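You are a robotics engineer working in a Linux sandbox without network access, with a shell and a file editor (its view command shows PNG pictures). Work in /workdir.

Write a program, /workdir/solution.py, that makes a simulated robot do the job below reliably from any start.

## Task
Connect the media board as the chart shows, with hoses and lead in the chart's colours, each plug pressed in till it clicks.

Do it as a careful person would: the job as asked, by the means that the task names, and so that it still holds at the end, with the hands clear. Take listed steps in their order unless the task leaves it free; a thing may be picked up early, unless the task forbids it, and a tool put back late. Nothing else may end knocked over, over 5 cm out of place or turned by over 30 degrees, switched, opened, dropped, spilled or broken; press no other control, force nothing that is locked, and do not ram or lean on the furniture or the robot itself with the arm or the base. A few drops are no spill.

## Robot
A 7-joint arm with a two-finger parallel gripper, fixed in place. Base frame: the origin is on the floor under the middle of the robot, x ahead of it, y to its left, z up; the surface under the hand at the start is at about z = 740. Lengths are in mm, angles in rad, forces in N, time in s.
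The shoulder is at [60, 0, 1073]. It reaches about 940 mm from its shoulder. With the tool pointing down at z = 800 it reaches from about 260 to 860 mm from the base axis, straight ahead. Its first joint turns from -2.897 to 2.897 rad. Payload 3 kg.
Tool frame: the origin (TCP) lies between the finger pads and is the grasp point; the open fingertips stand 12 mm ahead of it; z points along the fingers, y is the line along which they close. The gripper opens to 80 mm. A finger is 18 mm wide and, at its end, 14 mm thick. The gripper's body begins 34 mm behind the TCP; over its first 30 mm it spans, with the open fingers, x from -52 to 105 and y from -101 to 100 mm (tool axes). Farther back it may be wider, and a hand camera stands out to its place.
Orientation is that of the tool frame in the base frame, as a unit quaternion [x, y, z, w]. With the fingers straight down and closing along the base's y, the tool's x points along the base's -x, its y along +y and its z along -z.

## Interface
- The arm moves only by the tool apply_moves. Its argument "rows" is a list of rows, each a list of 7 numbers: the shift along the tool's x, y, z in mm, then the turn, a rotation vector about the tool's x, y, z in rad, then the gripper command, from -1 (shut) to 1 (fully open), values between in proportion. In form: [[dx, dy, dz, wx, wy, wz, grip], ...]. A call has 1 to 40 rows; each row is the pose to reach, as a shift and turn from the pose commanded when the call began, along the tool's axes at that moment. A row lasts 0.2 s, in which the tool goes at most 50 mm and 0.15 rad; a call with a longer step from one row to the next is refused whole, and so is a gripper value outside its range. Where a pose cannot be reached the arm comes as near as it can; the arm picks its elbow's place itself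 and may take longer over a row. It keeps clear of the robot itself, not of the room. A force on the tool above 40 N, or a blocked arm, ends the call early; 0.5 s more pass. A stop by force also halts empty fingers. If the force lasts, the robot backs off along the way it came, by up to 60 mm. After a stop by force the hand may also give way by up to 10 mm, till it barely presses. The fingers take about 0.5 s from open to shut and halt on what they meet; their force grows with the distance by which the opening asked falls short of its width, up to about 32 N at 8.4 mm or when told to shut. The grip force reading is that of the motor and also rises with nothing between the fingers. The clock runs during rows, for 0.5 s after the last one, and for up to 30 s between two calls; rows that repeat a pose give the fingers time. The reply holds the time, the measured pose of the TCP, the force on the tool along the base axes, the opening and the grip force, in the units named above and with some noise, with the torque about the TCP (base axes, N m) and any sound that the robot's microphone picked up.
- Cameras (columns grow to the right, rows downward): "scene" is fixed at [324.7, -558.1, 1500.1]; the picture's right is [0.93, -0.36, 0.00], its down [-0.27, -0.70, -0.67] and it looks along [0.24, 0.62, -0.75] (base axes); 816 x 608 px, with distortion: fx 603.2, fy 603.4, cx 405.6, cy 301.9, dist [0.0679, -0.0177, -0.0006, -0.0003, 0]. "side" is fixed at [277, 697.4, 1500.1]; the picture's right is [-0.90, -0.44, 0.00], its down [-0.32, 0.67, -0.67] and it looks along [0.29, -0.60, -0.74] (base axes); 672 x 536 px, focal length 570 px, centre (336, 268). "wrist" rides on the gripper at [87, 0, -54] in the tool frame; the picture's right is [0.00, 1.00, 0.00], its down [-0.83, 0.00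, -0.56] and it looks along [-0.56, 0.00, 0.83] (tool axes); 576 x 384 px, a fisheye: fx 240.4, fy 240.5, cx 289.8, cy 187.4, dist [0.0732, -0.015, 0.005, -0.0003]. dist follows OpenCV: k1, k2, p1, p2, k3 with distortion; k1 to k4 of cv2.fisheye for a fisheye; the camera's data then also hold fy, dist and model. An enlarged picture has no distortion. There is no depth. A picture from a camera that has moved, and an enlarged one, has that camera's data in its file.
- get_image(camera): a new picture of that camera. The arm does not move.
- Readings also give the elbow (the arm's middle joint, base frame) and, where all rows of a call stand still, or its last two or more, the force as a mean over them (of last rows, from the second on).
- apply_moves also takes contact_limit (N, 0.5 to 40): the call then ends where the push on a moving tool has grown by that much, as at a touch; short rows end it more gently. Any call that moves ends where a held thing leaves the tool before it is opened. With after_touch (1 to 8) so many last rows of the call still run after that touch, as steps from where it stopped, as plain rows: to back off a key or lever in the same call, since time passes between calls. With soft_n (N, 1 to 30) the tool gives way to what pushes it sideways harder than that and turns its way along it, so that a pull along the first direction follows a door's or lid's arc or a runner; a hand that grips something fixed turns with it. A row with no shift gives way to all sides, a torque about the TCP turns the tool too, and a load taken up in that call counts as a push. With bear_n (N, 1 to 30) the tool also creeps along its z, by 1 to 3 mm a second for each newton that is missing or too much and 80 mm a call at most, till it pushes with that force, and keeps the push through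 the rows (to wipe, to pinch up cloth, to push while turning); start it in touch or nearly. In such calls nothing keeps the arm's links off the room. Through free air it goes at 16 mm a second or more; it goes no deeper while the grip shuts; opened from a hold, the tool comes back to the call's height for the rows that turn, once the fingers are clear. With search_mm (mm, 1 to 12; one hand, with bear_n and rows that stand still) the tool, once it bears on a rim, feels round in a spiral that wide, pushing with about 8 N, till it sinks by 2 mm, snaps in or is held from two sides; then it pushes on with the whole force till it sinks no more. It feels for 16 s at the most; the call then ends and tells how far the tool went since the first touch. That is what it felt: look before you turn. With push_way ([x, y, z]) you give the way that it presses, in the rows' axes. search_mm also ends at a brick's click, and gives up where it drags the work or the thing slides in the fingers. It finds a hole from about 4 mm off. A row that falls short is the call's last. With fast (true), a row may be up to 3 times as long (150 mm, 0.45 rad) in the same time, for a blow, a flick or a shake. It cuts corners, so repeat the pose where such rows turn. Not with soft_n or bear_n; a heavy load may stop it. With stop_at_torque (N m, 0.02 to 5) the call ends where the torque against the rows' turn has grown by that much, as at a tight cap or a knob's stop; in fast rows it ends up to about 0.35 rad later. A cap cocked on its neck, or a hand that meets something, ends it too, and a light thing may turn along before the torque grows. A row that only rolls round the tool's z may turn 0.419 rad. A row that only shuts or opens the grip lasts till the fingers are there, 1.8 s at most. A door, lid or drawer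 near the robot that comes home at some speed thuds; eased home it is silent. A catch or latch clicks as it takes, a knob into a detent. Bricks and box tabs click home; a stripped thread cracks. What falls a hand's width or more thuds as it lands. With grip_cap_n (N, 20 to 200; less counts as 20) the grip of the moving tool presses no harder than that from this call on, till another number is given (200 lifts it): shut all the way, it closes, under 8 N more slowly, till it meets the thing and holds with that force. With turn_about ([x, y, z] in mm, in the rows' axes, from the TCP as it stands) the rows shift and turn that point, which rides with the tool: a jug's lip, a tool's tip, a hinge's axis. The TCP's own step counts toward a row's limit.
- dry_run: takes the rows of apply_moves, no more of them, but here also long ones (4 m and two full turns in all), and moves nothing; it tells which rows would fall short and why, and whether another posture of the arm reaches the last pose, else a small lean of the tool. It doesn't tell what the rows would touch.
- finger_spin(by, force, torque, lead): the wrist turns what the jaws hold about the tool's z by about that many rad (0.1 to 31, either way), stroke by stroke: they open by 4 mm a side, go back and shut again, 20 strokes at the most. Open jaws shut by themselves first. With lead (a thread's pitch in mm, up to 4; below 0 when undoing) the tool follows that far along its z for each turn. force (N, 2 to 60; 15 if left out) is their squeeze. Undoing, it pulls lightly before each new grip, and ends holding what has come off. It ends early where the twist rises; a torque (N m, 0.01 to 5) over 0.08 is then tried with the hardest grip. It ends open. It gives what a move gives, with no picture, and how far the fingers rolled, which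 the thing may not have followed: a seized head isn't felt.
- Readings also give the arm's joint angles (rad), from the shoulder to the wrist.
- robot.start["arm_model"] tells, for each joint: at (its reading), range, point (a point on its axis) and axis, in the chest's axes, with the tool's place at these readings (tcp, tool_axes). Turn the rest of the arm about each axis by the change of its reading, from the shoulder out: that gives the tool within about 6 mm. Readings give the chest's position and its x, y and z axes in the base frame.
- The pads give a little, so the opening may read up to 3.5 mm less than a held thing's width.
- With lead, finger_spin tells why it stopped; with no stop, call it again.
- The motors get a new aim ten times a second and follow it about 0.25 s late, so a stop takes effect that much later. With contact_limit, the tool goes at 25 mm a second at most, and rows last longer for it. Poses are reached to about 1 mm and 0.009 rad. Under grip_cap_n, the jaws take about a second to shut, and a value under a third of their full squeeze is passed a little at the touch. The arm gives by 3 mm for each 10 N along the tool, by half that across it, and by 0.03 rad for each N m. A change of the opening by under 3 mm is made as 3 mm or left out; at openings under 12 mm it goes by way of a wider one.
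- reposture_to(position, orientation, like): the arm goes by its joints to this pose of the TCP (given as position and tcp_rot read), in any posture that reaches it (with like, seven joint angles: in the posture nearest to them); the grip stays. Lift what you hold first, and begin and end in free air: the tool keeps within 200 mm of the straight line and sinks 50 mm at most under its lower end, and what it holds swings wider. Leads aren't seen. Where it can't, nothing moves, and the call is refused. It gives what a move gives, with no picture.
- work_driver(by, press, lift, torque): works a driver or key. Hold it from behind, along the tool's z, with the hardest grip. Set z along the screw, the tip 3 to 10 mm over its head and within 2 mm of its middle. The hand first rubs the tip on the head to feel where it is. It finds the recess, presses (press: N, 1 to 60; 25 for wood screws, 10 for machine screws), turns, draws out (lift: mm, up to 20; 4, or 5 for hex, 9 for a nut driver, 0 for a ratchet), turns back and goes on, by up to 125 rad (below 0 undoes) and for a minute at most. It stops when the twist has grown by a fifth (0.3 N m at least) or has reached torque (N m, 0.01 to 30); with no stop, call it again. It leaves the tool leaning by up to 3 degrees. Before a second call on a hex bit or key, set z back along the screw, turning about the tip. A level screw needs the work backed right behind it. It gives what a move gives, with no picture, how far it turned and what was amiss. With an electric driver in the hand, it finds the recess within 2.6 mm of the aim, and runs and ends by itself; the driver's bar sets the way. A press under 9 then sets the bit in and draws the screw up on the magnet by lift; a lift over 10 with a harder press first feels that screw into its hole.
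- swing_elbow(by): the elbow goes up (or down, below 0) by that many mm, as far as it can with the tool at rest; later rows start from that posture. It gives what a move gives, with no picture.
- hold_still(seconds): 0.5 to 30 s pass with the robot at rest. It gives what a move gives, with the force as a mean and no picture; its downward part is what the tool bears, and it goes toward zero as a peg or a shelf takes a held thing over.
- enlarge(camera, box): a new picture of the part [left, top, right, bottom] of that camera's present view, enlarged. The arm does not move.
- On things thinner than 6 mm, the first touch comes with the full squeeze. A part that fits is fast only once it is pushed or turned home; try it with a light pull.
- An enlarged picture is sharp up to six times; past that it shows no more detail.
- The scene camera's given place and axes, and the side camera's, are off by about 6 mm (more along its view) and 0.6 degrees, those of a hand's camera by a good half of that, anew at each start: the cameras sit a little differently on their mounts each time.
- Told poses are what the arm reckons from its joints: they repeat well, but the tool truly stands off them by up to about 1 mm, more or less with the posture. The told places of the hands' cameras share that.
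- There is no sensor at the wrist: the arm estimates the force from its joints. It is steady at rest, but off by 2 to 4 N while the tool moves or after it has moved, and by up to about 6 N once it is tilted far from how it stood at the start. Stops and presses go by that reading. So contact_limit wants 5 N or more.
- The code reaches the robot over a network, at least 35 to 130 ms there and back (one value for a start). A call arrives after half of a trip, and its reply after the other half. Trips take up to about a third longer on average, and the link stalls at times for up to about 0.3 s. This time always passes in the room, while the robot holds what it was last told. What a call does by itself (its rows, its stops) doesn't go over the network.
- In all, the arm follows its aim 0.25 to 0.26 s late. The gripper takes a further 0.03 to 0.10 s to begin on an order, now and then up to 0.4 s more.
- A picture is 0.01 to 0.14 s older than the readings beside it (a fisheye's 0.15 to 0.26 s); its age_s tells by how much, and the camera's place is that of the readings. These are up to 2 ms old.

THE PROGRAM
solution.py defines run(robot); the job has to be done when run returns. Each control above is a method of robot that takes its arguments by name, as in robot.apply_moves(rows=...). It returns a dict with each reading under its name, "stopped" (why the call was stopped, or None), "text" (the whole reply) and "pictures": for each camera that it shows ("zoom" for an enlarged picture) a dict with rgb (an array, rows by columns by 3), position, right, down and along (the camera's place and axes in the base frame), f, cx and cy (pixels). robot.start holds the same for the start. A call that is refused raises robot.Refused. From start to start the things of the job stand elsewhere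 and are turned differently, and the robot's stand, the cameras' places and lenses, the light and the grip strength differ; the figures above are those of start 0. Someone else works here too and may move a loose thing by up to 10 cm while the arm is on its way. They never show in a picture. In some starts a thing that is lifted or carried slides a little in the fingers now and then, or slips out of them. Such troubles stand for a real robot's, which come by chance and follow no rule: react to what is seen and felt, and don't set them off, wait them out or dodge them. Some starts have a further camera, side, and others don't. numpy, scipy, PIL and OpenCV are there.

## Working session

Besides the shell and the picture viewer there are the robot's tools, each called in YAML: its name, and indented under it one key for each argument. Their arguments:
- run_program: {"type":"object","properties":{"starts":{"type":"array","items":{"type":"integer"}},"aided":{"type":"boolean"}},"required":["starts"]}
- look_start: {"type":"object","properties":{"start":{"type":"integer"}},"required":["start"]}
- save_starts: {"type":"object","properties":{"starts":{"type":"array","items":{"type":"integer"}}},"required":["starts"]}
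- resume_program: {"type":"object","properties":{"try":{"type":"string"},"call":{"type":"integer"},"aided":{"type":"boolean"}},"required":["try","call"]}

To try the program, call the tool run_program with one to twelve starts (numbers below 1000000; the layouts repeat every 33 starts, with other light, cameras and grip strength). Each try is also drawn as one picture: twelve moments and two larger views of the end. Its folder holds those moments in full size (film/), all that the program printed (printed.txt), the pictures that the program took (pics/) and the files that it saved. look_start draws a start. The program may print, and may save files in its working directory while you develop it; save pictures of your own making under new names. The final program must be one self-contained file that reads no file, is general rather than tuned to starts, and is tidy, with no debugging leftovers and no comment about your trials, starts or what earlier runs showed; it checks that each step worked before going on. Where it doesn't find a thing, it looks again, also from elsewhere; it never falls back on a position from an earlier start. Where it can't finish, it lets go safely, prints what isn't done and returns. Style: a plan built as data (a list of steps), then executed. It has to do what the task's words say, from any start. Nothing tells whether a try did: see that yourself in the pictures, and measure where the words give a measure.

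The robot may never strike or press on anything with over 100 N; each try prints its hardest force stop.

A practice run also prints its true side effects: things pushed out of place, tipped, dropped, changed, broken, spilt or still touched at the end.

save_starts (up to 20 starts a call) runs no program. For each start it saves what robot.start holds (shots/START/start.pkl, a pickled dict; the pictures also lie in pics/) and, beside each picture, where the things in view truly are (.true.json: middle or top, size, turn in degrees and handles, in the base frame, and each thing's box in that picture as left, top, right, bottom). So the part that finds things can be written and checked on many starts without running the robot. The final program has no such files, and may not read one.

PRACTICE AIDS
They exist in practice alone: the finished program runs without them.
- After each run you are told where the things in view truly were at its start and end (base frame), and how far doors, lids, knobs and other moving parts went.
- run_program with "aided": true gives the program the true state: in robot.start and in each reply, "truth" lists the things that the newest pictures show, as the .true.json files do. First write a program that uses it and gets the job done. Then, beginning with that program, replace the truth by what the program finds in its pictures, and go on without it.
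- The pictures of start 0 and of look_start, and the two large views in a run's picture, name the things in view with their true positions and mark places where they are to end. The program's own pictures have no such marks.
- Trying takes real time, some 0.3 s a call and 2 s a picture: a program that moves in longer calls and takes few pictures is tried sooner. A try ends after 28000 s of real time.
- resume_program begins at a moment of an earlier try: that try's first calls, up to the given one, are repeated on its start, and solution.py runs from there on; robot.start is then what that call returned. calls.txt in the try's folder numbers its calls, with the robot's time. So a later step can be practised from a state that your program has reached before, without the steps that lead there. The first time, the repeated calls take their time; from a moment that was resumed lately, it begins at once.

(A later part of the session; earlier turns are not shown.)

```bash
cd /workdir && ls && md5sum final_v7.py solution.py && cat fin.sh b.sh && diff -r src src_v7
```

```text
__pycache__
b.sh
ba.pkl
ba.py
base.py
cam.py
dev.py
e1.py
e2.py
e3.py
e4.py
ed.py
ehead.py
emu.py
endm.py
etail.py
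exp1.py
exp2.py
fin.sh
final_v7.py
fl.py
held.pkl
kin.py
lg.sh
lib.py
m.py
mont.py
pics
runs
shots
sm.py
solution.py
src
src_v1
src_v2
src_v3
src_v4
src_v5
src_v6
src_v7
start0
t1.py
t10.py
t11.py
t12.py
t13.py
t14.py
t15.py
t16.py
t17.py
t18.py
t19.py
t2.py
t20.py
t21.py
t22.py
t23.py
t24.py
t25.py
t26.pkl
t26.py
t27.py
t28.py
t29.py
t3.py
t30.py
t31.py
t32.py
t33.py
t34.py
t35.py
t36.py
t37.py
t38.py
t39.py
t4.py
t40.py
t41.py
t5.py
t6.py
t7.py
t8.py
t9.py
tmp
e67f51aa36804e17252d84b629fc9e66  final_v7.py
7996ec0cac905537b856e2638946c65e  solution.py
#!/bin/sh
cd /workdir; cat src/*.py | grep -vE '^\s*(self|job)\.note\(' > solution.py; python3 -m py_compile solution.py
#!/bin/sh
cd /workdir; cat src/*.py dev.py > solution.py; for l in "$@"; do echo "$l" >> solution.py; done; python3 -m py_compile solution.py
diff -r src/60_room.py src_v7/60_room.py
6d5
< PIVOT = -4.6  # where along a held plug the pads bear on it
84,89d82
< 
< 
< def pivoted(held, degrees):
<     """A held plug after it has turned between the pads toward the line of the fingers."""
<     axis = turn([0, 1, 0], -degrees) @ held.axis
<     return Plug(held.at + PIVOT * (held.axis - axis), axis)
diff -r src/65_ways.py src_v7/65_ways.py
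86,89c86
<     """A few tool poses, about this heading, with which the held plug is home in its socket; best first.
< 
<     With a lean the hand stands that much steeper, and the plug has to turn in the fingers before it goes in.
<     """
---
>     """A few tool poses, about this heading, with which the held plug is home in its socket; best first."""
92c89,91
<         pose = holding(pivoted(held, lean), board.plug_in(step.socket).at, -UP, board.toward(heading + off + 90))
---
>         closing = board.toward(heading + off + 90)
>         axis = turn(closing, lean) @ -UP
>         pose = holding(held, board.plug_in(step.socket).at - 18 * (UP + axis), axis, closing)
95c94
<             rated.append((abs(off) + 5 * lean + 2 * shortfall(hand, 6)
---
>             rated.append((abs(off) + 12 * lean + 2 * shortfall(hand, 6)
diff -r src/70_job.py src_v7/70_job.py
20,21d19
< # How far a plug that has turned in the fingers may be turned back in the bore.
< LEANS = (0, 2, 4, 7, 10, 14, 18, 24)
295c293
<     def enter(self, seat, aside):
---
>     def enter(self, seat):
298d295
<         A leaning plug, whose tip stands aside in the seat, is righted once the bore holds it.
303c300
<         rim = seat.shifted(TIP_LENGTH * UP + facing @ self.drift - aside)
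---
>         rim = seat.shifted(TIP_LENGTH * UP + facing @ self.drift)
313,318c310,311
<                 if norm(aside) > 0.5:
<                     arm.move(rim.shifted(off + aside - 7 * UP), step=1, pressing=True)
<                     self.note('feel', rim.shifted(off + aside), ('righted', round(norm(aside), 1)), arm.reply)
<                 else:
<                     self.drift = np.clip(self.drift + 0.5 * off @ facing, -1.5, 1.5)
<                 return rim.shifted(off + aside)
---
>                 self.drift = np.clip(self.drift + 0.5 * off @ facing, -1.5, 1.5)
>                 return rim.shifted(off)
342,343d334
<         # A first plug is turned only a little, since the tail of its hose swings round with it.
<         spread = 90 if step.mate else 24
347c338
<                     for seat in seats(board, step, held, heading, spread, LEANS))
---
>                     for seat in seats(board, step, held, heading, spread=90, leans=(0, 2, 4)))
355c346
<             rim = self.enter(seat, (seat.outer(held.tip) - board.mouth(step.socket)) * [1, 1, 0])
---
>             rim = self.enter(seat)
```

```bash
cd /workdir && cp final_v7.py solution.py && wc -l src/*.py && cat src/70_job.py
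```

```text
   42 src/00_head.py
   81 src/10_geometry.py
   66 src/20_camera.py
   41 src/25_linkage.py
  101 src/30_arm.py
   94 src/40_board.py
  199 src/50_plugs.py
  201 src/60_room.py
  224 src/65_ways.py
  520 src/70_job.py
 1569 total


# ---------------------------------------------------------------- the job

# The connections of the chart, two steps for each, in an order that leaves the hand room beside the sockets.
PLAN = [
    Step('blue', 'filter in', 53, tail=153), Step('blue', 'supply cold', -15, mate='filter in'),
    Step('red', 'switch out', 67, tail=148), Step('red', 'supply warm', -5, mate='switch out'),
    Step('black', 'switch sig', 24, tail=165), Step('black', 'supply alarm', -20, mate='switch sig'),
    Step('yellow', 'valve in', 45, tail=130), Step('yellow', 'supply gas', 0, mate='valve in'),
    Step('blue', 'torch cold', 63, tail=157), Step('blue', 'filter out', 30, mate='torch cold'),
    Step('red', 'switch in', 43, tail=138), Step('yellow', 'torch gas', 58, tail=148),
    Step('red', 'torch warm', 40, mate='switch in'), Step('yellow', 'valve out', 15, mate='torch gas'),
]
# The places at which a plug's tip feels for the bore: distance and direction from the aim.
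FEELS = [(0, 0)] + [(2, angle) for angle in range(0, 360, 60)] + [(3.5, angle) for angle in range(0, 360, 45)]
# The pushes that press a plug home: how far the yielding arm aims past the rim, and how it tilts the plug.
PRESSES = [(18, 0, 0), (22, 0, 0), (23, -2, 0), (23, 2, 0), (24, 0, 1.5), (24, 0, -1.5), (25, -4, 0), (25, 4, 0),
           (28, 0, 0), (28, -2, 0)]
# How far a plug that has turned in the fingers may be turned back in the bore.
LEANS = (0, 2, 4, 7, 10, 14, 18, 24)
SEATED_HOLD = fingertip_hold(*FLAT_HOLDS[0])
# How far a plug has to stand out of its socket to count as risen, and as out.
RISEN, OUT = 1.6, 8.0
LOOKING_HEIGHT = 245.0
TRIES, ROUNDS = 5, 3


class Job:
    """Carries out the steps of the plan, checks them, and recovers from trouble."""

    def __init__(self, robot):
        self.robot = robot
        self.arm = Arm(robot)
        self.board = None
        self.way_back = []  # from where the held plug is to where it may be let go
        self.ways_out = {}  # the same for each seated plug
        self.tried = []  # the grasps tried in this step
        self.doubtful = False  # whether trouble may have loosened a seated plug
        self.not_home = set()
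        self.drift = np.zeros(3)

    def find_board(self):
        """Spots the board from above, from one station after another, and measures it."""
        arm = self.arm
        fit, frame = max((spot_board(View(picture)) for picture in self.robot.start['pictures'].values()),
                         key=lambda found: found[0])
        stations = [(600, 100), (550, 350), (550, -200)]
        if frame:
            stations.insert(0, frame.at[:2] - 110 * unit(frame.at[:2]))
        for x, y in stations:
            arm.move(upright([x, y, BENCH_HEIGHT + 350], 0), rest=2)
            fit, frame = spot_board(arm.overview())
            if fit > 0.5 and self.measure_board(frame):
                return
        raise Trouble('the board was not found')

    def measure_board(self, frame):
        """Fits the board and the wrist camera to close views of the sockets; tells whether they fit well."""
        sightings = []
        for place, heading, lean, target in (((-70, -190, 200), 70, 0, -115), ((-70, -115, 170), 0, 22, -115),
                                             ((-50, -20, 200), -50, 0, -115), ((-50, 20, 200), 60, 0, 115),
                                             ((-130, 115, 190), 0, -12, 115), ((-90, 190, 200), -50, 0, 115)):
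            pose = upright(place, heading)
            pose = frame @ Pose(pose.at, turn([0, 1, 0], lean) @ pose.axes)
            if not self.arm.reaches(pose):
                pose = frame @ upright(place, heading)
            self.arm.move(pose, rest=2)
            view = self.arm.look(frame.outer([0, target, SOCKET_TOP]), 115)
            rings = name_rings(ring_centres(view, frame), frame)
            sightings += [(view, socket, view.project(ring)) for socket, ring in rings]
        if len(sightings) < 24:
            return False
        mount, frame, misfit = adjust_board(sightings, frame)
        if misfit > 1.0:
            return False
        self.arm.mount, self.board = mount, Board(frame)
        return True

    def travel(self, goal, **options):
        """Takes the empty hand to a pose. If a joint's stop is in the way, the arm is lifted and unwound first."""
        arm, board = self.arm, self.board
        try:
            arm.move(*route(board, arm.aim, goal), **options)
        except OutOfReach:
            self.note('NOTE untangle', arm.joints)
            arm.move(arm.pose.shifted(UP * shortfall(arm.pose.at[2] - board.frame.at[2], 260)), pressing=True)
            arm.unwind(self.rest_pose())
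            arm.move(*route(board, arm.aim, goal), **options)

    def rest_pose(self):
        """The hand upright, high over the open bench."""
        place = self.board.frame.outer([-200, 0, 340])
        return upright(place, azimuth(place))

    def stand(self, station):
        """Takes the empty hand to an upright pose in free air, and untwists the arm there if it can."""
        self.travel(station, gap=80, rest=2)
        if self.arm.twisted():
            with suppress(self.robot.Refused):
                self.arm.unwind(station)

    def views_of(self, target, radius):
        """Two wrist pictures of a place, from left and right of the line from the robot to it."""
        heading = azimuth(target)
        places = [target + turn(UP, heading) @ [-85, aside, 0] for aside in (100, -100)]
        views = []
        for place in sorted(places, key=lambda place: norm(place - self.arm.pose.at)):
            place = np.clip(norm(place[:2]), 400, 770) * unit(place[:2])
            self.stand(upright([*place, self.board.frame.at[2] + LOOKING_HEIGHT], heading))
            views.append(self.arm.look(target, radius))
        return views

    def sightings(self, step):
        """Looks at one place after another for the step's plug; yields the views and the plugs that may be it."""
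        board = self.board
        y = SOCKETS[step.mate or step.socket][1]
        if step.mate:
            likely = [(*board.frame.inner(board.hoses[step.mate][-1])[:2], 85, 65)]
            others = [(x, y + aside, 125, 80) for x in (-170, 50) for aside in (130, -130)]
        else:
            likely = sorted(((-170, middle, 175, 23) for middle in (280, -30, -340)), key=lambda zone: -zone[1] * y)
            others = [(0, middle, 150, 75) for middle in (300, 0, -300)]
        found = False
        for zone in likely + others:
            if found and zone in others:
                return
            x, y, half, top = zone
            views = self.views_of(board.frame.outer([x, y, top / 3]), min(half + 35, 170))
            low, high = (max(x - half, BENCH[0]), y - half, 5), (x + half, y + half, top)
            plugs = Sight(views, step.colour).plugs(board.frame, low, high, board.unlikely)
            self.note('plugs', views, plugs, step)
            plugs = [plug for plug in plugs if self.belongs(step, plug)]
            found = found or bool(plugs)
            yield views, plugs

    def belongs(self, step, plug):
        """Whether a plug of the right colour can be the one that the step needs."""
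        board = self.board
        if plug.fit < (0.61 if step.colour == 'black' else 0.55):
            return False
        if any(norm(plug.at - board.plug_in(socket).at) < 20 for socket in board.seated):
            return False
        if not step.mate:
            return True
        out = plug.at - board.mouth(step.mate)
        last = sum(other.colour == step.colour and other.socket not in board.seated for other in PLAN) == 1
        return norm(out) < 300 if last else norm(out) < 255 and unit(out) @ plug.axis > 0.1 and plug.axis[2] < -0.25

    def feasible(self, options, ways_of, leeway, ample=0.2):
        """The first of the (grasp, views) options that the arm can carry out, with its way onward."""
        arm, board = self.arm, self.board
        refused = []
        for grasp, views in options:
            if len(refused) > 7 or any(grasp.is_like(other) for other in refused):
                continue
            approach = [*route(board, arm.aim, above(grasp.pose, 70))[::2], grasp.pose]
            clear = (way for way in ways_of(grasp) if all(min(board.clearance(pose, 15)) > 4 for pose in way[1:-1]))
            way = arm.easiest(approach, clear, leeway, ample)
            if way:
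                return grasp, views, way
            self.note('unreachable', round(grasp.cost), leeway)
            refused.append(grasp)
        return None

    def ranked(self, step, seen, holds, limit=np.inf):
        """(grasp, views) options for the plugs seen, best first; what has failed before comes later."""
        options = [(grasp, views) for plug, views, clutter in seen
                   for grasp in grasps(self.board, step, plug, clutter, holds)]
        for (grasp, _), other in itertools.product(options, self.tried):
            if norm(grasp.plug.at - other.plug.at) < 10:
                grasp.cost += 40 if grasp.is_like(other) else 20
        return sorted((option for option in options if option[0].cost < limit), key=lambda option: option[0].cost)

    def choose(self, step, choosy):
        """Finds the step's plug, and picks a grasp and a way to the socket.

        If choosy, it wants room to spare, and of two hoses the one beside the half of the board that is filled first.
        """
        board = self.board
        to_socket = partial(ways_to_socket, board, step)
        ample = 0.45 if step.mate and step.colour == 'black' else 0.2
        holds = [hold for hold in FLAT_HOLDS if seats(board, step, fingertip_hold(*hold), step.heading)]
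        seen = []
        for views, plugs in self.sightings(step):
            here = [(plug, views, board.clutter(views, plug.at, plug, step.colour)) for plug in plugs]
            if choosy and any(board.on_the_left(plug) for plug, _, _ in seen + here):
                here = [sighting for sighting in here if board.on_the_left(sighting[0])]
            choice = self.feasible(self.ranked(step, here, holds, 50), to_socket, 0.12, ample)
            if choice:
                return choice
            seen += here
        if not seen:
            raise Trouble('its plug was not found')
        options = self.ranked(step, seen, holds, 70 if choosy else 115)
        self.note('costs', [round(option[0].cost) for option in options[:6]])
        for leeway in [0.05] if choosy else [0.05, -0.25]:
            choice = self.feasible(options, to_socket, leeway, ample)
            if choice:
                return choice
        self.draw_clear(step, seen)
        raise Trouble('its plug had to be moved clear first')

    def draw_clear(self, step, seen):
        """Takes a plug that lies too tight with a steep hold, and brings it over a better place."""
        board = self.board
        candidates = filter(None, (self.ranked(step, [sighting], STEEP_HOLDS) for sighting in seen))
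        for options in sorted(candidates, key=lambda options: options[0][0].cost):
            plug = options[0][0].plug
            places = clear_places(board, step, plug)
            middle = np.mean([place.at for place in places], axis=0)
            clutter = board.clutter(self.views_of(middle, 170), middle, plug, step.colour)
            places = best_places(board, step, plug, places, clutter)
            choice = self.feasible(options, lambda grasp: [clearing_way(step, grasp, place) for place in places], 0.02)
            if choice:
                grasp, views, way = choice
                self.take(step, grasp, views)
                self.carry(way[:-1])
                self.way_back = way[-2:]
                return
        if step.mate:
            raise Trouble('its plug lies where it cannot be reached')
        self.nudge(max((plug for plug, _, _ in seen), key=lambda plug: plug.fit))

    def nudge(self, plug):
        """Slides a plug that no hold reaches away from the board, under the fingertips."""
        arm, board = self.arm, self.board
        pose = nudging_pose(board, plug)
        if min(board.clearance(pose, NUDGING_GAP)) < 0:
            raise Trouble('its plug lies where it cannot be reached')
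        y = board.frame.inner(plug.at)[1]
        away = board.toward(180 if abs(y) < PLATE[3] else 120 * np.sign(y))
        self.travel(above(pose, 40), gap=NUDGING_GAP)
        self.lower(above(pose, -3.5))
        arm.move(arm.aim.shifted(50 * away), step=5, contact_limit=15, pressing=True)
        self.note('down', pose)
        arm.move(above(arm.aim, 25))

    def lower(self, pose):
        """Brings the hand down the last bit, stopping at a touch; tells whether it got there."""
        self.arm.move(above(pose, 3), step=6, contact_limit=10, pressing=True)
        self.note('lower', pose)
        self.arm.move(pose, step=1.5, contact_limit=8, pressing=True)
        return norm(self.arm.pose.at - pose.at) < 5

    def take(self, step, grasp, views):
        """Checks from close by that the plug is still there, and grips it."""
        arm, board = self.arm, self.board
        self.travel(above(grasp.pose, 70), gap=OPEN_GAP, rest=2)
        close = arm.look(grasp.plug.at, 55)
        plug = Sight([*views, close], step.colour).refine(grasp.plug, board.unlikely)
        near = Sight([close], step.colour).score(plug.at[None], plug.axis[None], 1.2)[0]
        self.note('plugs', [*views, close], [plug], step)
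        self.note('near', round(near, 2), round(grasp.cost), round(heading_and_lean(grasp.pose)[0]), round(np.degrees(np.arccos(grasp.held.axis[2]))))
        if near < 0.45:
            raise Trouble('its plug is no longer where it was seen')
        self.tried.append(grasp)
        plug = board.settled(plug)
        pose = holding(grasp.held, plug.at, plug.axis, grasp.pose.axes[:, 1])
        arm.move(above(pose, 22))
        if not self.lower(pose):
            self.note('down', pose)
            raise Trouble('the hand met something beside the plug')
        self.note('down', pose)
        arm.move(arm.aim, gap=0)
        if not self.holds():
            raise Trouble('the fingers did not get the plug')
        self.way_back = [above(pose, 1)]

    def holds(self, least=11.5):
        """Whether the fingers are shut on a plug's body, or on anything that is at least so thick."""
        return self.arm.grip == -1 and least < self.arm.gap < 16.5

    def carry(self, way):
        """Moves the held plug along a way, and keeps the way back."""
        arm = self.arm
        try:
            self.note('carry', way)
            arm.move(*way, step=30, rest=2)
        finally:
            got = np.argmin([norm(pose.at - arm.pose.at) + 2 * angle_between(pose, arm.pose) for pose in way])
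            self.way_back = way[got::-1] + self.way_back
            if not self.holds():
                raise Trouble('the plug slipped out of the fingers')

    def plug_in_hand(self, step, held):
        """Measures where the plug sits in the fingers."""
        arm = self.arm
        view = arm.look(arm.pose.outer(held.at + 3 * held.axis), 33)
        view.pose = arm.eye @ arm.mount
        seen = Sight([view], step.colour).held(held)
        self.note('held', view, seen, held, step)
        return Plug(seen.at * [1, 0.7, 1], unit(seen.axis * [1, 0, 1]), seen.fit)

    def enter(self, seat, aside):
        """Sets the held plug's tip into the socket, feeling round if it lands on the rim.

        A leaning plug, whose tip stands aside in the seat, is righted once the bore holds it.
        Gives the pose with the tip level with the rim and over the bore, or None if the bore is not found.
        The bore draws the yielding arm to its middle; that drift is kept, to aim better next time.
        """
        arm, facing = self.arm, turn(UP, heading_and_lean(seat)[0])
        rim = seat.shifted(TIP_LENGTH * UP + facing @ self.drift - aside)
        self.note('bias', rim, facing)
        arm.move(rim.shifted(7 * UP), step=15)
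        for reach, angle in FEELS:
            aim = rim.shifted(reach * facing @ toward(angle))
            arm.move(aim.shifted(3.5 * UP), step=5)
            arm.move(aim.shifted(-5.5 * UP), step=3, rest=1, pressing=True)
            self.note('feel', rim, (reach, angle), arm.reply)
            if arm.pose.at[2] < rim.at[2] - 2:
                off = (arm.pose.at - rim.at) * [1, 1, 0]
                if norm(aside) > 0.5:
                    arm.move(rim.shifted(off + aside - 7 * UP), step=1, pressing=True)
                    self.note('feel', rim.shifted(off + aside), ('righted', round(norm(aside), 1)), arm.reply)
                else:
                    self.drift = np.clip(self.drift + 0.5 * off @ facing, -1.5, 1.5)
                return rim.shifted(off + aside)
        return None

    def press(self, rim, socket):
        """Presses the entered plug home, rocking it a little if it sticks; tells whether it clicked."""
        arm = self.arm
        lever = rim.at - self.board.mouth(socket) - 4 * UP
        for depth, pitch, roll in PRESSES:
            rock = turn(rim.axes[:, 1], pitch) @ turn(np.cross(rim.axes[:, 1], UP), roll)
            aim = Pose(rim.at - depth * UP + rock @ lever - lever, rock @ rim.axes)
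            reply = arm.move(aim, step=3, rest=1, pressing=True)
            self.note('press', rim, (depth, pitch, roll), reply)
            clicked = 'snap' in reply['text']
            sunk = rim.at[2] - arm.pose.at[2]
            jammed = sunk < 4 or (sunk < 8 and norm((arm.pose.at - aim.at)[:2]) > 2)
            if clicked or jammed or reply['stopped'] or arm.force[2] > 33:
                break
        arm.move(arm.pose, step=4, pressing=True)
        return clicked

    def insert(self, step, held):
        """Presses the held plug, which is over its socket, in till it clicks."""
        arm, board = self.arm, self.board
        heading = azimuth(arm.aim.axes[:, 1] @ board.frame.axes) - 90
        # A first plug is turned only a little, since the tail of its hose swings round with it.
        spread = 90 if step.mate else 24
        for _ in range(3):
            held = self.plug_in_hand(step, held)
            ways = ([seat.shifted(OVER * UP), seat, seat.shifted(-10 * UP)]
                    for seat in seats(board, step, held, heading, spread, LEANS))
            way = arm.easiest([], ways, -0.1, 0.04)
            if not way:
                raise Trouble('the plug has turned too far in the fingers')
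            over, seat, _ = way
            if angle_between(arm.aim, over) > 20:
                arm.move(arm.aim.shifted(35 * UP), over.shifted(35 * UP), over, step=20)
            self.note('seat', round(azimuth(seat.axes[:, 1]) - 90), np.degrees(seat.axes @ held.axis)[:2], np.array(board.clearance(seat, 22)), round(board.hose_clearance(seat, 22, step.mate), 0), self.drift[:2])
            rim = self.enter(seat, (seat.outer(held.tip) - board.mouth(step.socket)) * [1, 1, 0])
            if rim and self.press(rim, step.socket):
                return
            arm.move(over, step=5, rest=2)
            if not self.holds():
                break
        raise Trouble('the plug did not click')

    def withdraw(self):
        """Opens the fingers a little and draws them back from a seated plug."""
        self.arm.move(self.arm.aim, gap=OPEN_GAP, pressing=True)
        self.arm.move(*withdrawal(self.arm.aim))

    def deliver(self, step, held, way):
        """Carries the held plug over its socket, presses it home and draws the hand back."""
        self.carry(way)
        self.insert(step, held)
        self.ways_out[step.socket], self.way_back = self.way_back, []
        self.board.seat(step)
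        self.withdraw()
        self.note('done', step)

    def connect(self, step, choosy):
        """Fetches the step's plug and puts it into its socket."""
        grasp, views, way = self.choose(step, choosy)
        self.take(step, grasp, views)
        self.deliver(step, grasp.held, way[:-1])

    def regrip(self, step):
        """Takes hold again of a plug that stands in its socket; gives the pose in which it is home."""
        arm, board = self.arm, self.board
        ways = ([*route(board, arm.aim, withdrawal(seat)[1]), withdrawal(seat)[0], seat]
                for seat in seats(board, step, SEATED_HOLD, step.heading, spread=90))
        way = arm.easiest([], ways, 0.0, 0.2)
        if not way:
            raise Trouble('there is no room to take its plug again')
        arm.move(*way[:-1], gap=OPEN_GAP)
        if not arm.move(way[-1], step=6, contact_limit=12, pressing=True)['stopped']:
            arm.move(arm.aim, gap=0, pressing=True)
        if not self.holds():
            self.withdraw()
            raise Trouble('the fingers did not get the plug')
        return way[-1]

    def press_again(self, step):
        """Presses a plug that has risen in its socket home again."""
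        self.press(self.regrip(step).shifted(TIP_LENGTH * UP), step.socket)
        self.withdraw()

    def land_again(self, step):
        """Pulls a first plug out, lifts it till its hose hangs free, sets the tail down anew and plugs it in."""
        over = self.regrip(step).shifted(OVER * UP)
        self.arm.move(over, step=4)
        if not self.holds():
            raise Trouble('the plug did not come out')
        self.board.unseat(step.socket)
        way_out = self.ways_out[step.socket]
        self.way_back = [pose @ way_out[0].inverse() @ over for pose in way_out]
        up = self.way_back[:1 + np.argmax([pose.at[2] for pose in way_out])]
        self.deliver(step, SEATED_HOLD, up + up[::-1])

    def let_go(self):
        """Puts a held plug back where it came from, or else as low as it can; opens the fingers and lifts them."""
        arm, board = self.arm, self.board
        way, self.way_back = self.way_back, []
        try:
            if len(way) > 1 and self.holds():
                arm.move(*way[:-1], step=30)
                self.lower(way[-1])
            elif len(way) > 1 and self.holds(least=2):
                # Held by its hose, the plug may meet the bench or the hose come taut before the way ends.
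                arm.move(*way[:-1], step=10, contact_limit=7)
        except Trouble:
            self.note('NOTE way back failed')
            low = arm.pose
            while min(board.clearance(low.shifted(-10 * UP), OPEN_GAP)) > 20:
                low = low.shifted(-10 * UP)
            arm.move(low, step=10, contact_limit=6, pressing=True)
        arm.move(arm.pose, gap=max(arm.gap, OPEN_GAP), pressing=True)
        arm.move(above(arm.pose, shortfall(board.height_over(arm.pose.at), 90)), pressing=True)

    def attempt(self, action, step, **options):
        """Runs an action on a step; after trouble the hand lets go."""
        try:
            action(step, **options)
        except (Trouble, self.robot.Refused) as trouble:
            print(f'{step.socket}: {trouble}.')
            self.note('TROUBLE', step.socket, trouble, self.arm.gap)
            self.doubtful = self.doubtful or bool(step.mate)
            self.let_go()

    def due(self, step):
        """Whether a step is still to do and can be begun."""
        return step.socket not in self.board.seated and (not step.mate or step.mate in self.board.seated)

    def persist(self, step):
        """Tries a step till it is done, a few times at the most."""
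        self.tried = []
        for count in range(TRIES):
            if self.due(step):
                self.attempt(self.connect, step, choosy=not (count or step.mate))

    def carry_out(self, step):
        """Does a step. If a hose's second plug cannot be had, the hose is lifted by its first one and set down anew."""
        self.persist(step)
        if self.due(step) and step.tail is None:
            first = next(other for other in PLAN if other.socket == step.mate)
            self.attempt(self.land_again, first)
            self.persist(first)
            self.persist(step)
        if self.doubtful:
            self.inspect()

    def rises(self):
        """Looks from the front how far each plug that has clicked stands out of its socket."""
        board, rises = self.board, {}
        self.stand(self.rest_pose())
        for side in (-1, 1):
            views = []
            for aside in (-1, 0, 1):
                pose = upright([-130, side * 113 + aside * 60, 175], 0)
                pose = Pose(pose.at, turn(UP, -25 * aside) @ turn([0, 1, 0], -22) @ pose.axes)
                self.travel(board.frame @ pose, gap=80, rest=2)
                views.append(self.arm.look(board.frame.outer([-20, side * 110, SOCKET_TOP]), 115))
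            rises |= {socket: board.rise(socket, views) for socket in board.seated if SOCKETS[socket][1] * side > 0}
        return rises

    def inspect(self):
        """Checks that the plugs are still home. Those that have risen are pressed again; those that are out are due."""
        rises = self.rises()
        risen = [step for step in PLAN if RISEN < rises.get(step.socket, 0) < OUT]
        for step in risen:
            self.note('NOTE not home', step.socket, rises[step.socket])
            self.attempt(self.press_again, step)
        if risen:
            rises = self.rises()
        self.not_home = {socket for socket, rise in rises.items() if rise > RISEN}
        for socket in self.not_home:
            print(f'{socket}: the plug is no longer home.')
            if rises[socket] >= OUT:
                self.board.unseat(socket)
        self.doubtful = False

    def remaining_steps(self):
        """The steps still to do. A first plug whose other end is seated is handled as a second one."""
        seated = self.board.seated if self.board else {}
        mates = {step.mate: step.socket for step in PLAN if step.socket in seated}
        return [replace(step, mate=mates.get(step.socket, step.mate)) for step in PLAN if step.socket not in seated]


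def run(robot):
    """Works through the plan, inspects the board, and goes over what is missing again."""
    job = Job(robot)
    try:
        job.find_board()
        job.note('board')
        for _ in range(ROUNDS):
            if job.remaining_steps():
                for step in job.remaining_steps():
                    job.carry_out(step)
                job.inspect()
        job.travel(job.rest_pose())
    except (Trouble, robot.Refused) as trouble:
        print(f'Stopped early: {trouble}.')
    missing = sorted(job.not_home | {step.socket for step in job.remaining_steps()})
    print('Not connected: ' + ', '.join(missing) + '.' if missing else 'All plugs have clicked and are home.')
```

```bash
cd /workdir && cat src/60_room.py src/65_ways.py; cat tmp/x.py
```

```text
# ---------------------------------------------------------------- room for the hand

OPEN_GAP = 23.0
PIVOT = -4.6  # where along a held plug the pads bear on it


def hand_boxes(gap):
    """The hand as boxes in the tool frame, the six of the fingers first: their bounds and their axes."""
    g = gap / 2
    fingers = [(-9, 9, g, g + 14, -6, 12), (-10, 10, g, g + 20, -18, -6), (-11, 11, g, g + 27, -34, -18)]
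    fingers += [(x0, x1, -y1, -y0, z0, z1) for x0, x1, y0, y1, z0, z1 in fingers]
    body = [(-19, 19, -101, 101, -55, -34), (-25, 25, -101, 101, -80, -55), (-32, 32, -101, 101, -105, -80),
            (-52, -25, -21, 21, -82, -46), (-50, 50, -50, 50, -260, -108)]
    camera = [(26, 54, -13, 13, -117, -91), (-27, 26, -5, 5, -110, -88)]
    axes = [np.eye(3)] * len(fingers + body) + [turn([0, 1, 0], -34)] * len(camera)
    return np.array(fingers + body + camera, float).reshape(-1, 3, 2), np.array(axes)


def hand_distances(points, gap):
    """The distance of each tool-frame point from each box of the hand; it is negative inside."""
    bounds, axes = hand_boxes(gap)
    points = (points @ axes).swapaxes(0, 1)
    beyond = np.maximum(bounds[:, :, 0] - points, points - bounds[:, :, 1])
    return norm(np.maximum(beyond, 0)) + np.minimum(beyond.max(-1), 0)


def bow(one, other, count=40):
    """The likely course of a hose between two plugs."""
    t = np.linspace(0, 1, count)[:, None]
    for reach in range(20, 260, 10):
        knots = one.collar, one.collar - reach * one.axis, other.collar - reach * other.axis, other.collar
        curve = sum(weight * t ** n * (1 - t) ** (3 - n) * knots[n] for n, weight in enumerate((1, 3, 3, 1)))
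        if norm(np.diff(curve, axis=0)).sum() > HOSE_LENGTH:
            break
    return curve


def wrist_heading(heading, place):
    """The heading, counted within the range through which the wrist can turn at this place."""
    least = azimuth(place) - 175
    return (heading - least) % 360 + least


def heading_and_lean(pose):
    """Splits a tool pose into its heading and its lean (a rotation vector)."""
    _, _, z, w = Rotation.from_matrix(pose.axes @ upright(pose.at, 0).axes.T).as_quat()
    heading = wrist_heading(2 * np.degrees(np.arctan2(z, w)), pose.at)
    return heading, rotvec(pose.axes @ upright(pose.at, heading).axes.T)


def blend(one, other, part):
    """A pose between two others, turning the way that keeps the wrist off its stops."""
    heading, lean = (a + (b - a) * part for a, b in zip(heading_and_lean(one), heading_and_lean(other)))
    pose = upright(one.at + (other.at - one.at) * part, heading)
    return Pose(pose.at, Rotation.from_rotvec(lean).as_matrix() @ pose.axes)


def holding(held, at, axis, closing):
    """The tool pose that puts a held plug (tool frame) at a place and axis, the fingers closing along a direction."""
    def frame(origin, first, second):
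        third = unit(np.cross(first, second))
        return Pose(origin, np.column_stack([first, np.cross(third, first), third]))
    return frame(at, axis, closing) @ frame(held.at, held.axis, [0, 1, 0]).inverse()


def leaning(held, at, heading, tilt=0, side=0):
    """The tool pose that holds a plug tip down with this heading, its hose end then tilted toward a side."""
    tipped = turn(toward(side + 90), tilt)
    return holding(held, at, tipped @ -UP, tipped @ toward(heading + 90))


def above(pose, distance):
    """The pose raised as steeply as the plane between the fingers allows."""
    closing = pose.axes[:, 1]
    return pose.shifted(distance * unit(UP - closing[2] * closing))


def fingertip_hold(slant, back):
    """A plug in the fingertips, slanted against the fingers so that its hose passes the palm."""
    axis = turn([0, 1, 0], slant) @ UP
    return Plug(back * axis + 9 * np.cross(axis, [0, np.sign(slant), 0]), axis)


def pivoted(held, degrees):
    """A held plug after it has turned between the pads toward the line of the fingers."""
    axis = turn([0, 1, 0], -degrees) @ held.axis
    return Plug(held.at + PIVOT * (held.axis - axis), axis)


class Board:
    """The measured board, with what has been plugged into it."""

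    def __init__(self, frame):
        self.frame = frame
        self.seated = {}
        self.hoses = {}
        layers = [(PLATE, PLATE_TOP), *itertools.product(BLOCKS.values(), (BLOCK_TOP, BLOCK_TOP - 13))]
        faces = [grid(np.linspace(x0, x1, (x1 - x0) // 7), np.linspace(y0, y1, (y1 - y0) // 7), [top]).reshape(-1, 3)
                 for (x0, x1, y0, y1), top in layers]
        rims = [socket_points() + 9.7 * toward(angle) for angle in range(0, 360, 45)]
        self.solid = frame.outer(np.vstack(faces + rims))

    def mouth(self, socket):
        return self.frame.outer([*SOCKETS[socket], SOCKET_TOP])

    def plug_in(self, socket):
        """A plug as it stands when it is home in this socket."""
        return Plug(self.mouth(socket) + BODY_HALF * UP, -UP)

    def seat(self, step):
        """Notes that the step's plug is home, and how its hose now runs from that socket."""
        plug = self.plug_in(step.socket)
        self.seated[step.socket] = step.colour
        if step.mate:
            self.hoses[step.socket] = bow(plug, self.plug_in(step.mate))
            self.hoses[step.mate] = self.hoses[step.socket][::-1]
        else:
            tail = self.toward(step.tail - 6)
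            self.hoses[step.socket] = bow(plug, Plug(self.mouth(step.socket) + 200 * tail - 32 * UP, unit(tail - UP)))

    def rise(self, socket, views):
        """How far over the socket's rim its plug's colour begins, in the clearest view; 12 mm at the most."""
        shares = []
        for view in views:
            front = unit((view.pose.at - self.mouth(socket)) * [1, 1, 0])
            patch = grid([6.9], np.linspace(-3, 3, 5), np.arange(0.1, 12, 0.2))[0] @ [front, np.cross(front, UP), UP]
            seen = view.sample(self.mouth(socket) + patch, view.balanced())
            shares.append(np.mean(likeness(seen, self.seated[socket]) > 0.25))
        return 12 * (1 - max(shares))

    def unseat(self, socket):
        del self.seated[socket], self.hoses[socket]

    def toward(self, degrees):
        """The level unit vector with this azimuth in the board's frame."""
        return self.frame.axes @ toward(degrees)

    def height_over(self, points):
        """How far points are over the bench, plate or block under them."""
        x, y, z = np.moveaxis(self.frame.inner(points), -1, 0)
        top = np.zeros_like(z)
        for (x0, x1, y0, y1), level in [(PLATE, PLATE_TOP), *((block, BLOCK_TOP) for block in BLOCKS.values())]:
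            top = np.where((x > x0) & (x < x1) & (y > y0) & (y < y1), level, top)
        return z - top

    def unlikely(self, at, axis):
        """A penalty for loose plugs that would be sunk in something, afloat, or pointing upward."""
        low = np.minimum(self.height_over(at) - 7, self.height_over(at + TIP_END * axis) - 2)
        return 0.02 * np.maximum(0, -1.5 - low) + 0.04 * ramp(low, 2, 12) + 0.1 * ramp(axis[:, 2], 0.05, 0.6)

    def on_the_left(self, plug):
        """Whether the hose of a lying plug is beside the supply half of the board."""
        return self.frame.inner(plug.at - 150 * plug.axis)[1] > 40

    def settled(self, plug):
        """The plug as seen; one that is nearly flat on the bench is taken to be just that."""
        height = plug.at[2] - self.frame.at[2]
        if height > 10 or abs(plug.axis[2]) > 0.15:
            return plug
        return Plug(plug.at + (BODY_RADIUS - height) * UP, unit(plug.axis * [1, 1, 0]), plug.fit)

    def clutter(self, views, place, plug, colour):
        """Points on top of the hoses and plugs that lie around a place, except for one plug and its hose."""
        x, y, _ = self.frame.inner(place)
        span = np.arange(-170, 171, 2)
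        cells = grid(x + span, y + span, [5])[:, :, 0]
        plan = self.frame.outer(cells)
        along = (plan - plug.at) @ plug.axis
        aside = norm(plan - plug.at - np.clip(along, -170, TIP_END)[..., None] * plug.axis)
        samples = [view.sample(plan, view.balanced()) for view in views]
        taken = np.zeros(along.shape, bool)
        for name in COLOURS:
            seen = np.min([likeness(rgb, name) for rgb in samples], axis=0) > 0.5
            taken |= seen & ((aside > 22) if name == colour else (aside > 12) | (along < COLLAR_END - 6))
        taken &= (cells[..., 0] > BENCH[0] + 4) & (cells[..., 1] < BENCH[3] - 4) & (self.height_over(plan) > 0)
        taken = cv2.morphologyEx(taken.astype(np.uint8), cv2.MORPH_OPEN, np.ones((2, 2)))
        thick = cv2.morphologyEx(taken, cv2.MORPH_OPEN, np.ones((6, 6)))
        return np.vstack([plan[taken > 0] + UP, plan[thick > 0] + 5 * UP, plan[thick > 0] + 9 * UP])

    def clearance(self, pose, gap):
        """How far the fingers, and the rest of the hand, are from anything hard. The fingers may near the bench."""
        plugs = [self.mouth(socket) + height * UP + 7 * toward(angle)
                 for socket in self.seated for height in (12, 24, 34) for angle in (0, 90, 180, 270)]
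        points = pose.inner(np.vstack([self.solid, *plugs]))
        points = points[(np.abs(points[:, 1]) < 125) & (points[:, 2] < 35) & (np.abs(points[:, 0] - 30) < 105)]
        apart = hand_distances(points, gap).min(0, initial=22.0)
        bounds, axes = hand_boxes(gap)
        corners = np.array([list(itertools.product(*box)) for box in bounds]) @ axes.transpose(0, 2, 1)
        x, y, z = np.moveaxis(self.frame.inner(pose.outer(corners)), -1, 0)
        chart = np.maximum(0.9 * (92 + 0.49 * z - x), z - 275)
        neighbours = np.maximum(np.minimum(y - BENCH[2], BENCH[3] + 90 - y), z - np.where(y < 0, 170, 90))
        z[:6] += 5
        apart = np.minimum(apart, np.minimum(z, np.minimum(chart, neighbours)).min(1))
        return apart[:6].min(), apart[6:].min()

    def hose_clearance(self, pose, gap, but=None):
        """How far the hand is from the hoses that stand on the board."""
        curves = [curve for socket, curve in self.hoses.items() if socket != but]
        return hand_distances(pose.inner(np.vstack(curves)), gap).min() - 3 if curves else np.inf


# ---------------------------------------------------------------- planning the hand's ways

OVER = 24.0  # how far over its seat a carried plug stops
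ROLL = 85.0  # how far a hose is rolled before it is bent
OVERHANG = 130.0  # how far from a level plug the other end of its hose hangs
NUDGING_GAP = 11.0
# Ways to hold a plug: its slant against the fingers, and how far behind its middle they take it.
FLAT_HOLDS = ((37, 7), (40, 8), (43, 8.5), (46, 8.5), (51, 8), (57, 7))
STEEP_HOLDS = ((65, 4), (90, 0), (-90, 0))
# How the lead's first plug comes to its socket: distance, height, heading against the final one, tilt and its side.
LEAD_LANDING = ((200, 230, 65, 90, 105), (190, 170, 75, 75, 120), (160, 120, 80, 45, 140), (120, 90, 72, 18, 155),
                (70, 70, 44, 8, 150), (25, 50, 12, 3, 140))


@dataclass
class Step:
    """One plug to press in. Directions are azimuths in the board's frame.

    The hand looks along the heading as it presses. For a hose's first plug, tail tells where the other end is
    to come to rest; for its second plug, mate names the socket of the first.
    """
    colour: str
    socket: str
    heading: float
    tail: float = None
    mate: str = None


@dataclass
class Grasp:
    """A way to take a plug: the tool's pose, the plug in the tool frame, and how awkward it is."""
    plug: Plug
    pose: Pose
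    held: Plug
    cost: float

    def is_like(self, other):
        return norm(self.plug.at - other.plug.at) < 15 and angle_between(self.pose, other.pose) < 14


def shortfall(value, wanted):
    return max(0.0, wanted - value)


def route(board, begin, goal):
    """A way for the empty hand between two poses, as low as is clear."""
    count = int(max(3, norm(goal.at - begin.at) / 35, abs(heading_and_lean(goal)[0] - heading_and_lean(begin)[0]) / 18))
    direct = [blend(begin, goal, part) for part in np.linspace(0, 1, count + 1)]
    for height in (0, 120, 170, 220, 270):
        way = [pose.shifted(UP * shortfall(pose.at[2], board.frame.at[2] + height)) for pose in direct]
        if all(min(board.clearance(pose, OPEN_GAP)) > 15 and board.hose_clearance(pose, OPEN_GAP) > 22
               for pose in way[1:-1]):
            break
    return way + [goal]


def grasps(board, step, plug, clutter, holds=FLAT_HOLDS):
    """The ways to take a plug that leave the hand clear of hard things, best first."""
    plug = board.settled(plug)
    heading = wrist_heading(azimuth(-plug.axis), plug.at)
    behind = (plug.at - clutter) @ plug.axis
    covered = behind[(behind > 20) & (norm(np.cross(plug.at - clutter, plug.axis)) < 8)].min(initial=170)
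    found = []
    for (slant, back), roll in itertools.product(holds, range(-72, 73, 6)):
        held = fingertip_hold(slant, back)
        pose = holding(held, plug.at, plug.axis, turn(plug.axis, roll) @ toward(heading + 90 * np.sign(slant)))
        fingers, hand = board.clearance(pose, OPEN_GAP)
        if fingers < 1.5 or hand < 3 or min(board.clearance(above(pose, 30), OPEN_GAP)) < 2:
            continue
        crowding = shortfall(hand_distances(pose.inner(clutter), OPEN_GAP).min(initial=9), 2.5)
        cost = (roll ** 2 / 400 + 2 * abs(abs(slant) - 38) + 3 * shortfall(fingers, 5) + 2 * shortfall(hand, 8)
                + 20 * crowding + shortfall(board.hose_clearance(pose, OPEN_GAP, step.mate), 0))
        if step.mate:
            pivot = board.mouth(step.mate)
            swing = azimuth(board.mouth(step.socket) - pivot) % 360 - azimuth(plug.at - pivot) % 360
            cost += 0.15 * abs(step.heading - heading + roll - 2 * swing)
        else:
            cost += 0.03 * abs(heading - 70) + 0.15 * (170 - covered) + (0 if board.on_the_left(plug) else 10)
        found.append(Grasp(plug, pose, held, cost))
    return sorted(found, key=lambda grasp: grasp.cost)


def seats(board, step, held, heading, spread=36, leans=(0,)):
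    """A few tool poses, about this heading, with which the held plug is home in its socket; best first.

    With a lean the hand stands that much steeper, and the plug has to turn in the fingers before it goes in.
    """
    rated = []
    for off, lean in itertools.product(range(-spread, spread + 1, 2), leans):
        pose = holding(pivoted(held, lean), board.plug_in(step.socket).at, -UP, board.toward(heading + off + 90))
        fingers, hand = board.clearance(pose, OPEN_GAP)
        if min(fingers, hand) > 1:
            rated.append((abs(off) + 5 * lean + 2 * shortfall(hand, 6)
                          + shortfall(board.hose_clearance(pose, OPEN_GAP, step.mate), 3), pose))
    found = []
    for _, pose in sorted(rated, key=lambda seat: seat[0]):
        if all(angle_between(pose, other) > 11 for other in found):
            found.append(pose)
    return found


def lifting(board, grasp, pivot, side):
    """Lifts a hose by one plug, which stays level, and turns it to a side with its tail hanging under the pivot."""
    at, held = grasp.plug.at, grasp.held
    lying = wrist_heading(azimuth(-grasp.plug.axis), at)
    x, y, _ = board.frame.inner(at + 220 * toward(lying))
    hanging = board.frame.outer([np.clip(x, -230, -140), np.clip(y, -250, 220), 300])
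    hanging[:2] *= min(1, 680 / norm(hanging[:2]))
    lifted = hanging - OVERHANG * toward(lying)
    way = [above(grasp.pose, 25)]
    way += [leaning(held, at + (lifted - at) * [onward, onward, up], lying, 90, lying)
            for onward, up in ((0.15, 0.38), (0.55, 0.7))]
    for part in np.linspace(0, 1, 2 + int(abs(side - lying) / 35)):
        heading = lying + part * (side - lying)
        way.append(leaning(held, hanging + part * (pivot - hanging) - OVERHANG * toward(heading), heading, 90, heading))
    return way


def first_hose_way(board, step, grasp, seat):
    """Brings a hose's first plug over its socket; the stiff hose sets its tail down by itself.

    A hose keeps the way that it was first bent. So the plug is rolled while it is still level, and only then
    set upright: the tail then hangs beside the hand and lands in front of the board.
    """
    held, mouth = grasp.held, board.mouth(step.socket)
    pivot = board.frame.outer([-130, 0.5 * SOCKETS[step.socket][1] + 110, 320])
    side, tail = azimuth(pivot) + 50, azimuth(board.toward(step.tail)) % 360
    roll = min(tail - heading_and_lean(seat)[0], ROLL)
    top = mouth + 50 * toward(tail) + 333 * UP
    top[:2] *= max(1, 700 / norm(top[:2]))
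    way = lifting(board, grasp, pivot, side)
    station = way[-1].at
    way += [leaning(held, station + onward * (top - station), side - part * ROLL, tilt, side)
            for part, tilt, onward in ((0.5, 85, 0), (0.9, 70, 0), (1.1, 50, 0.15), (1.1, 20, 0.5))]
    way += [leaning(held, top, heading - roll, 10, heading) for heading in np.linspace(side, tail, 4)]
    way += [leaning(held, mouth + out * toward(tail) + height * UP, tail - roll, tilt, tail)
            for out, height, tilt in ((65, 240, 10), (60, 120, 10), (30, 70, 5), (8, 42, 0))]
    return way


def first_lead_way(board, step, grasp, seat, swerve):
    """Sets the tail of the limp lead down on the open bench, and trails the lead from there to its socket."""
    mouth, outward = board.mouth(step.socket), board.toward(step.tail + 33)
    yaw, final = azimuth(board.toward(0)), heading_and_lean(seat)[0]
    way = lifting(board, grasp, mouth + 170 * board.toward(step.tail) + 250 * UP, yaw + 85)
    for out, height, turned, tilt, side in LEAD_LANDING:
        heading = final + turned + swerve * np.sin(np.radians(2 * tilt))
        way.append(leaning(grasp.held, mouth + out * outward + height * UP, heading, tilt, yaw + side))
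    return way


def second_way(board, step, grasp, seat, swerve):
    """Swings the free plug round its seated mate and brings it over the socket."""
    over = seat.shifted(45 * UP)
    lifted = above(grasp.pose, 40)
    pivot = board.frame.inner(board.mouth(step.mate))
    ends = board.frame.inner([lifted.at, over.at]) - pivot
    way = [above(grasp.pose, 25), lifted]
    for part in np.linspace(0, 1, 7):
        angle = np.interp(part, [0, 1], [azimuth(end) % 360 for end in ends])
        place = pivot + np.interp(part, [0, 1], norm(ends[:, :2])) * toward(angle)
        axes = turn(UP, swerve * np.sin(np.pi * part ** 1.6)) @ blend(lifted, over, part).axes
        way.append(Pose(board.frame.outer([*place[:2], 135 if part else 110]), axes))
    return way + [over]


def ways_to_socket(board, step, grasp):
    """Yields ways from a grasp to the pose in which the plug is home, the likeliest first.

    A swerve turns the hand aside and back on the way, which can take the wrist round its stretched posture.
    """
    for seat in seats(board, step, grasp.held, step.heading):
        if step.mate:
            ways = (second_way(board, step, grasp, seat, swerve) for swerve in (0, 75, 100))
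        elif step.colour == 'black':
            ways = (first_lead_way(board, step, grasp, seat, swerve) for swerve in (20, 0))
        else:
            ways = [first_hose_way(board, step, grasp, seat)]
        yield from (way + [seat.shifted(OVER * UP), seat] for way in ways)


def withdrawal(seat):
    """The way of the opened hand back from a seated plug."""
    along = seat.axes[:, 2]
    return [seat.shifted(-70 * along), seat.shifted(20 * UP - 120 * along)]


def clear_places(board, step, plug):
    """How a plug might be laid on the open bench: at the end of its tether, or drawn on along its hose."""
    if step.mate:
        foot = board.mouth(step.mate) + (BODY_RADIUS + 1.5 - SOCKET_TOP) * UP
        return [Plug(foot + 225 * board.toward(angle), board.toward(angle)) for angle in range(144, 205, 6)]
    onward = np.arange(40, 150, 25) * (1 if plug.axis[1] > 0 else -1)
    lines = np.clip(board.frame.inner(plug.at)[1] + onward, -440, 360)
    places = board.frame.outer(grid(np.arange(-270, -185, 20), lines, [BODY_RADIUS + 1.5]).reshape(-1, 3))
    return [Plug(place, unit((plug.axis + (place - plug.at) / 300) * [0.5, 1, 0])) for place in places]


def best_places(board, step, plug, places, clutter):
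    """The few of these places from which the plug is easiest to take again."""
    def awkwardness(place):
        return 0.1 * norm(place.at - plug.at) - norm(place.at - clutter).min(initial=45)

    rated = [(grasp.cost + awkwardness(place), place) for place in sorted(places, key=awkwardness)[:8]
             for grasp in grasps(board, step, place, clutter, FLAT_HOLDS[1::2])[:1]]
    return [place for _, place in sorted(rated, key=lambda entry: entry[0])[:3]]


def clearing_way(step, grasp, place):
    """Draws a plug to a place and lays it down there. A tethered one goes high, to lift its hose off the sockets."""
    lifted = above(grasp.pose, 100 if step.mate else 45)
    laid = holding(grasp.held, place.at, place.axis, np.cross(place.axis, UP) * np.sign(grasp.held.axis[0]))
    return [above(grasp.pose, 25), lifted, laid.shifted((lifted.at - laid.at) * UP), above(laid, 25), laid]


def nudging_pose(board, plug):
    """The pose with the most room in which the narrowly parted fingertips sit astride a plug."""
    heading = (azimuth(plug.axis) + 80) % 180 - 80
    poses = [Pose(plug.at, turn(plug.axis, roll) @ upright(plug.at, heading).axes)
             for roll in (0, 10, -10, 20, -20, 30, -30)]
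    poses = [pose.shifted(-17 * pose.axes[:, 2]) for pose in poses]
    return max(poses, key=lambda pose: min(*board.clearance(pose, NUDGING_GAP), 2.5))
FLAT_HOLDS=((54,7.5),(54,7.5))
_seats=seats
def seats(board,step,held,heading,spread=36,leans=None):
    sl=np.degrees(np.arctan2(held.axis[0],held.axis[2]))
    return _seats(board,step,held,heading,min(spread,24),[l for l in LEANS if sl-l<43] or (24,))
_fhw=first_hose_way
def first_hose_way(*a): return _fhw(*a)[:-1]
```

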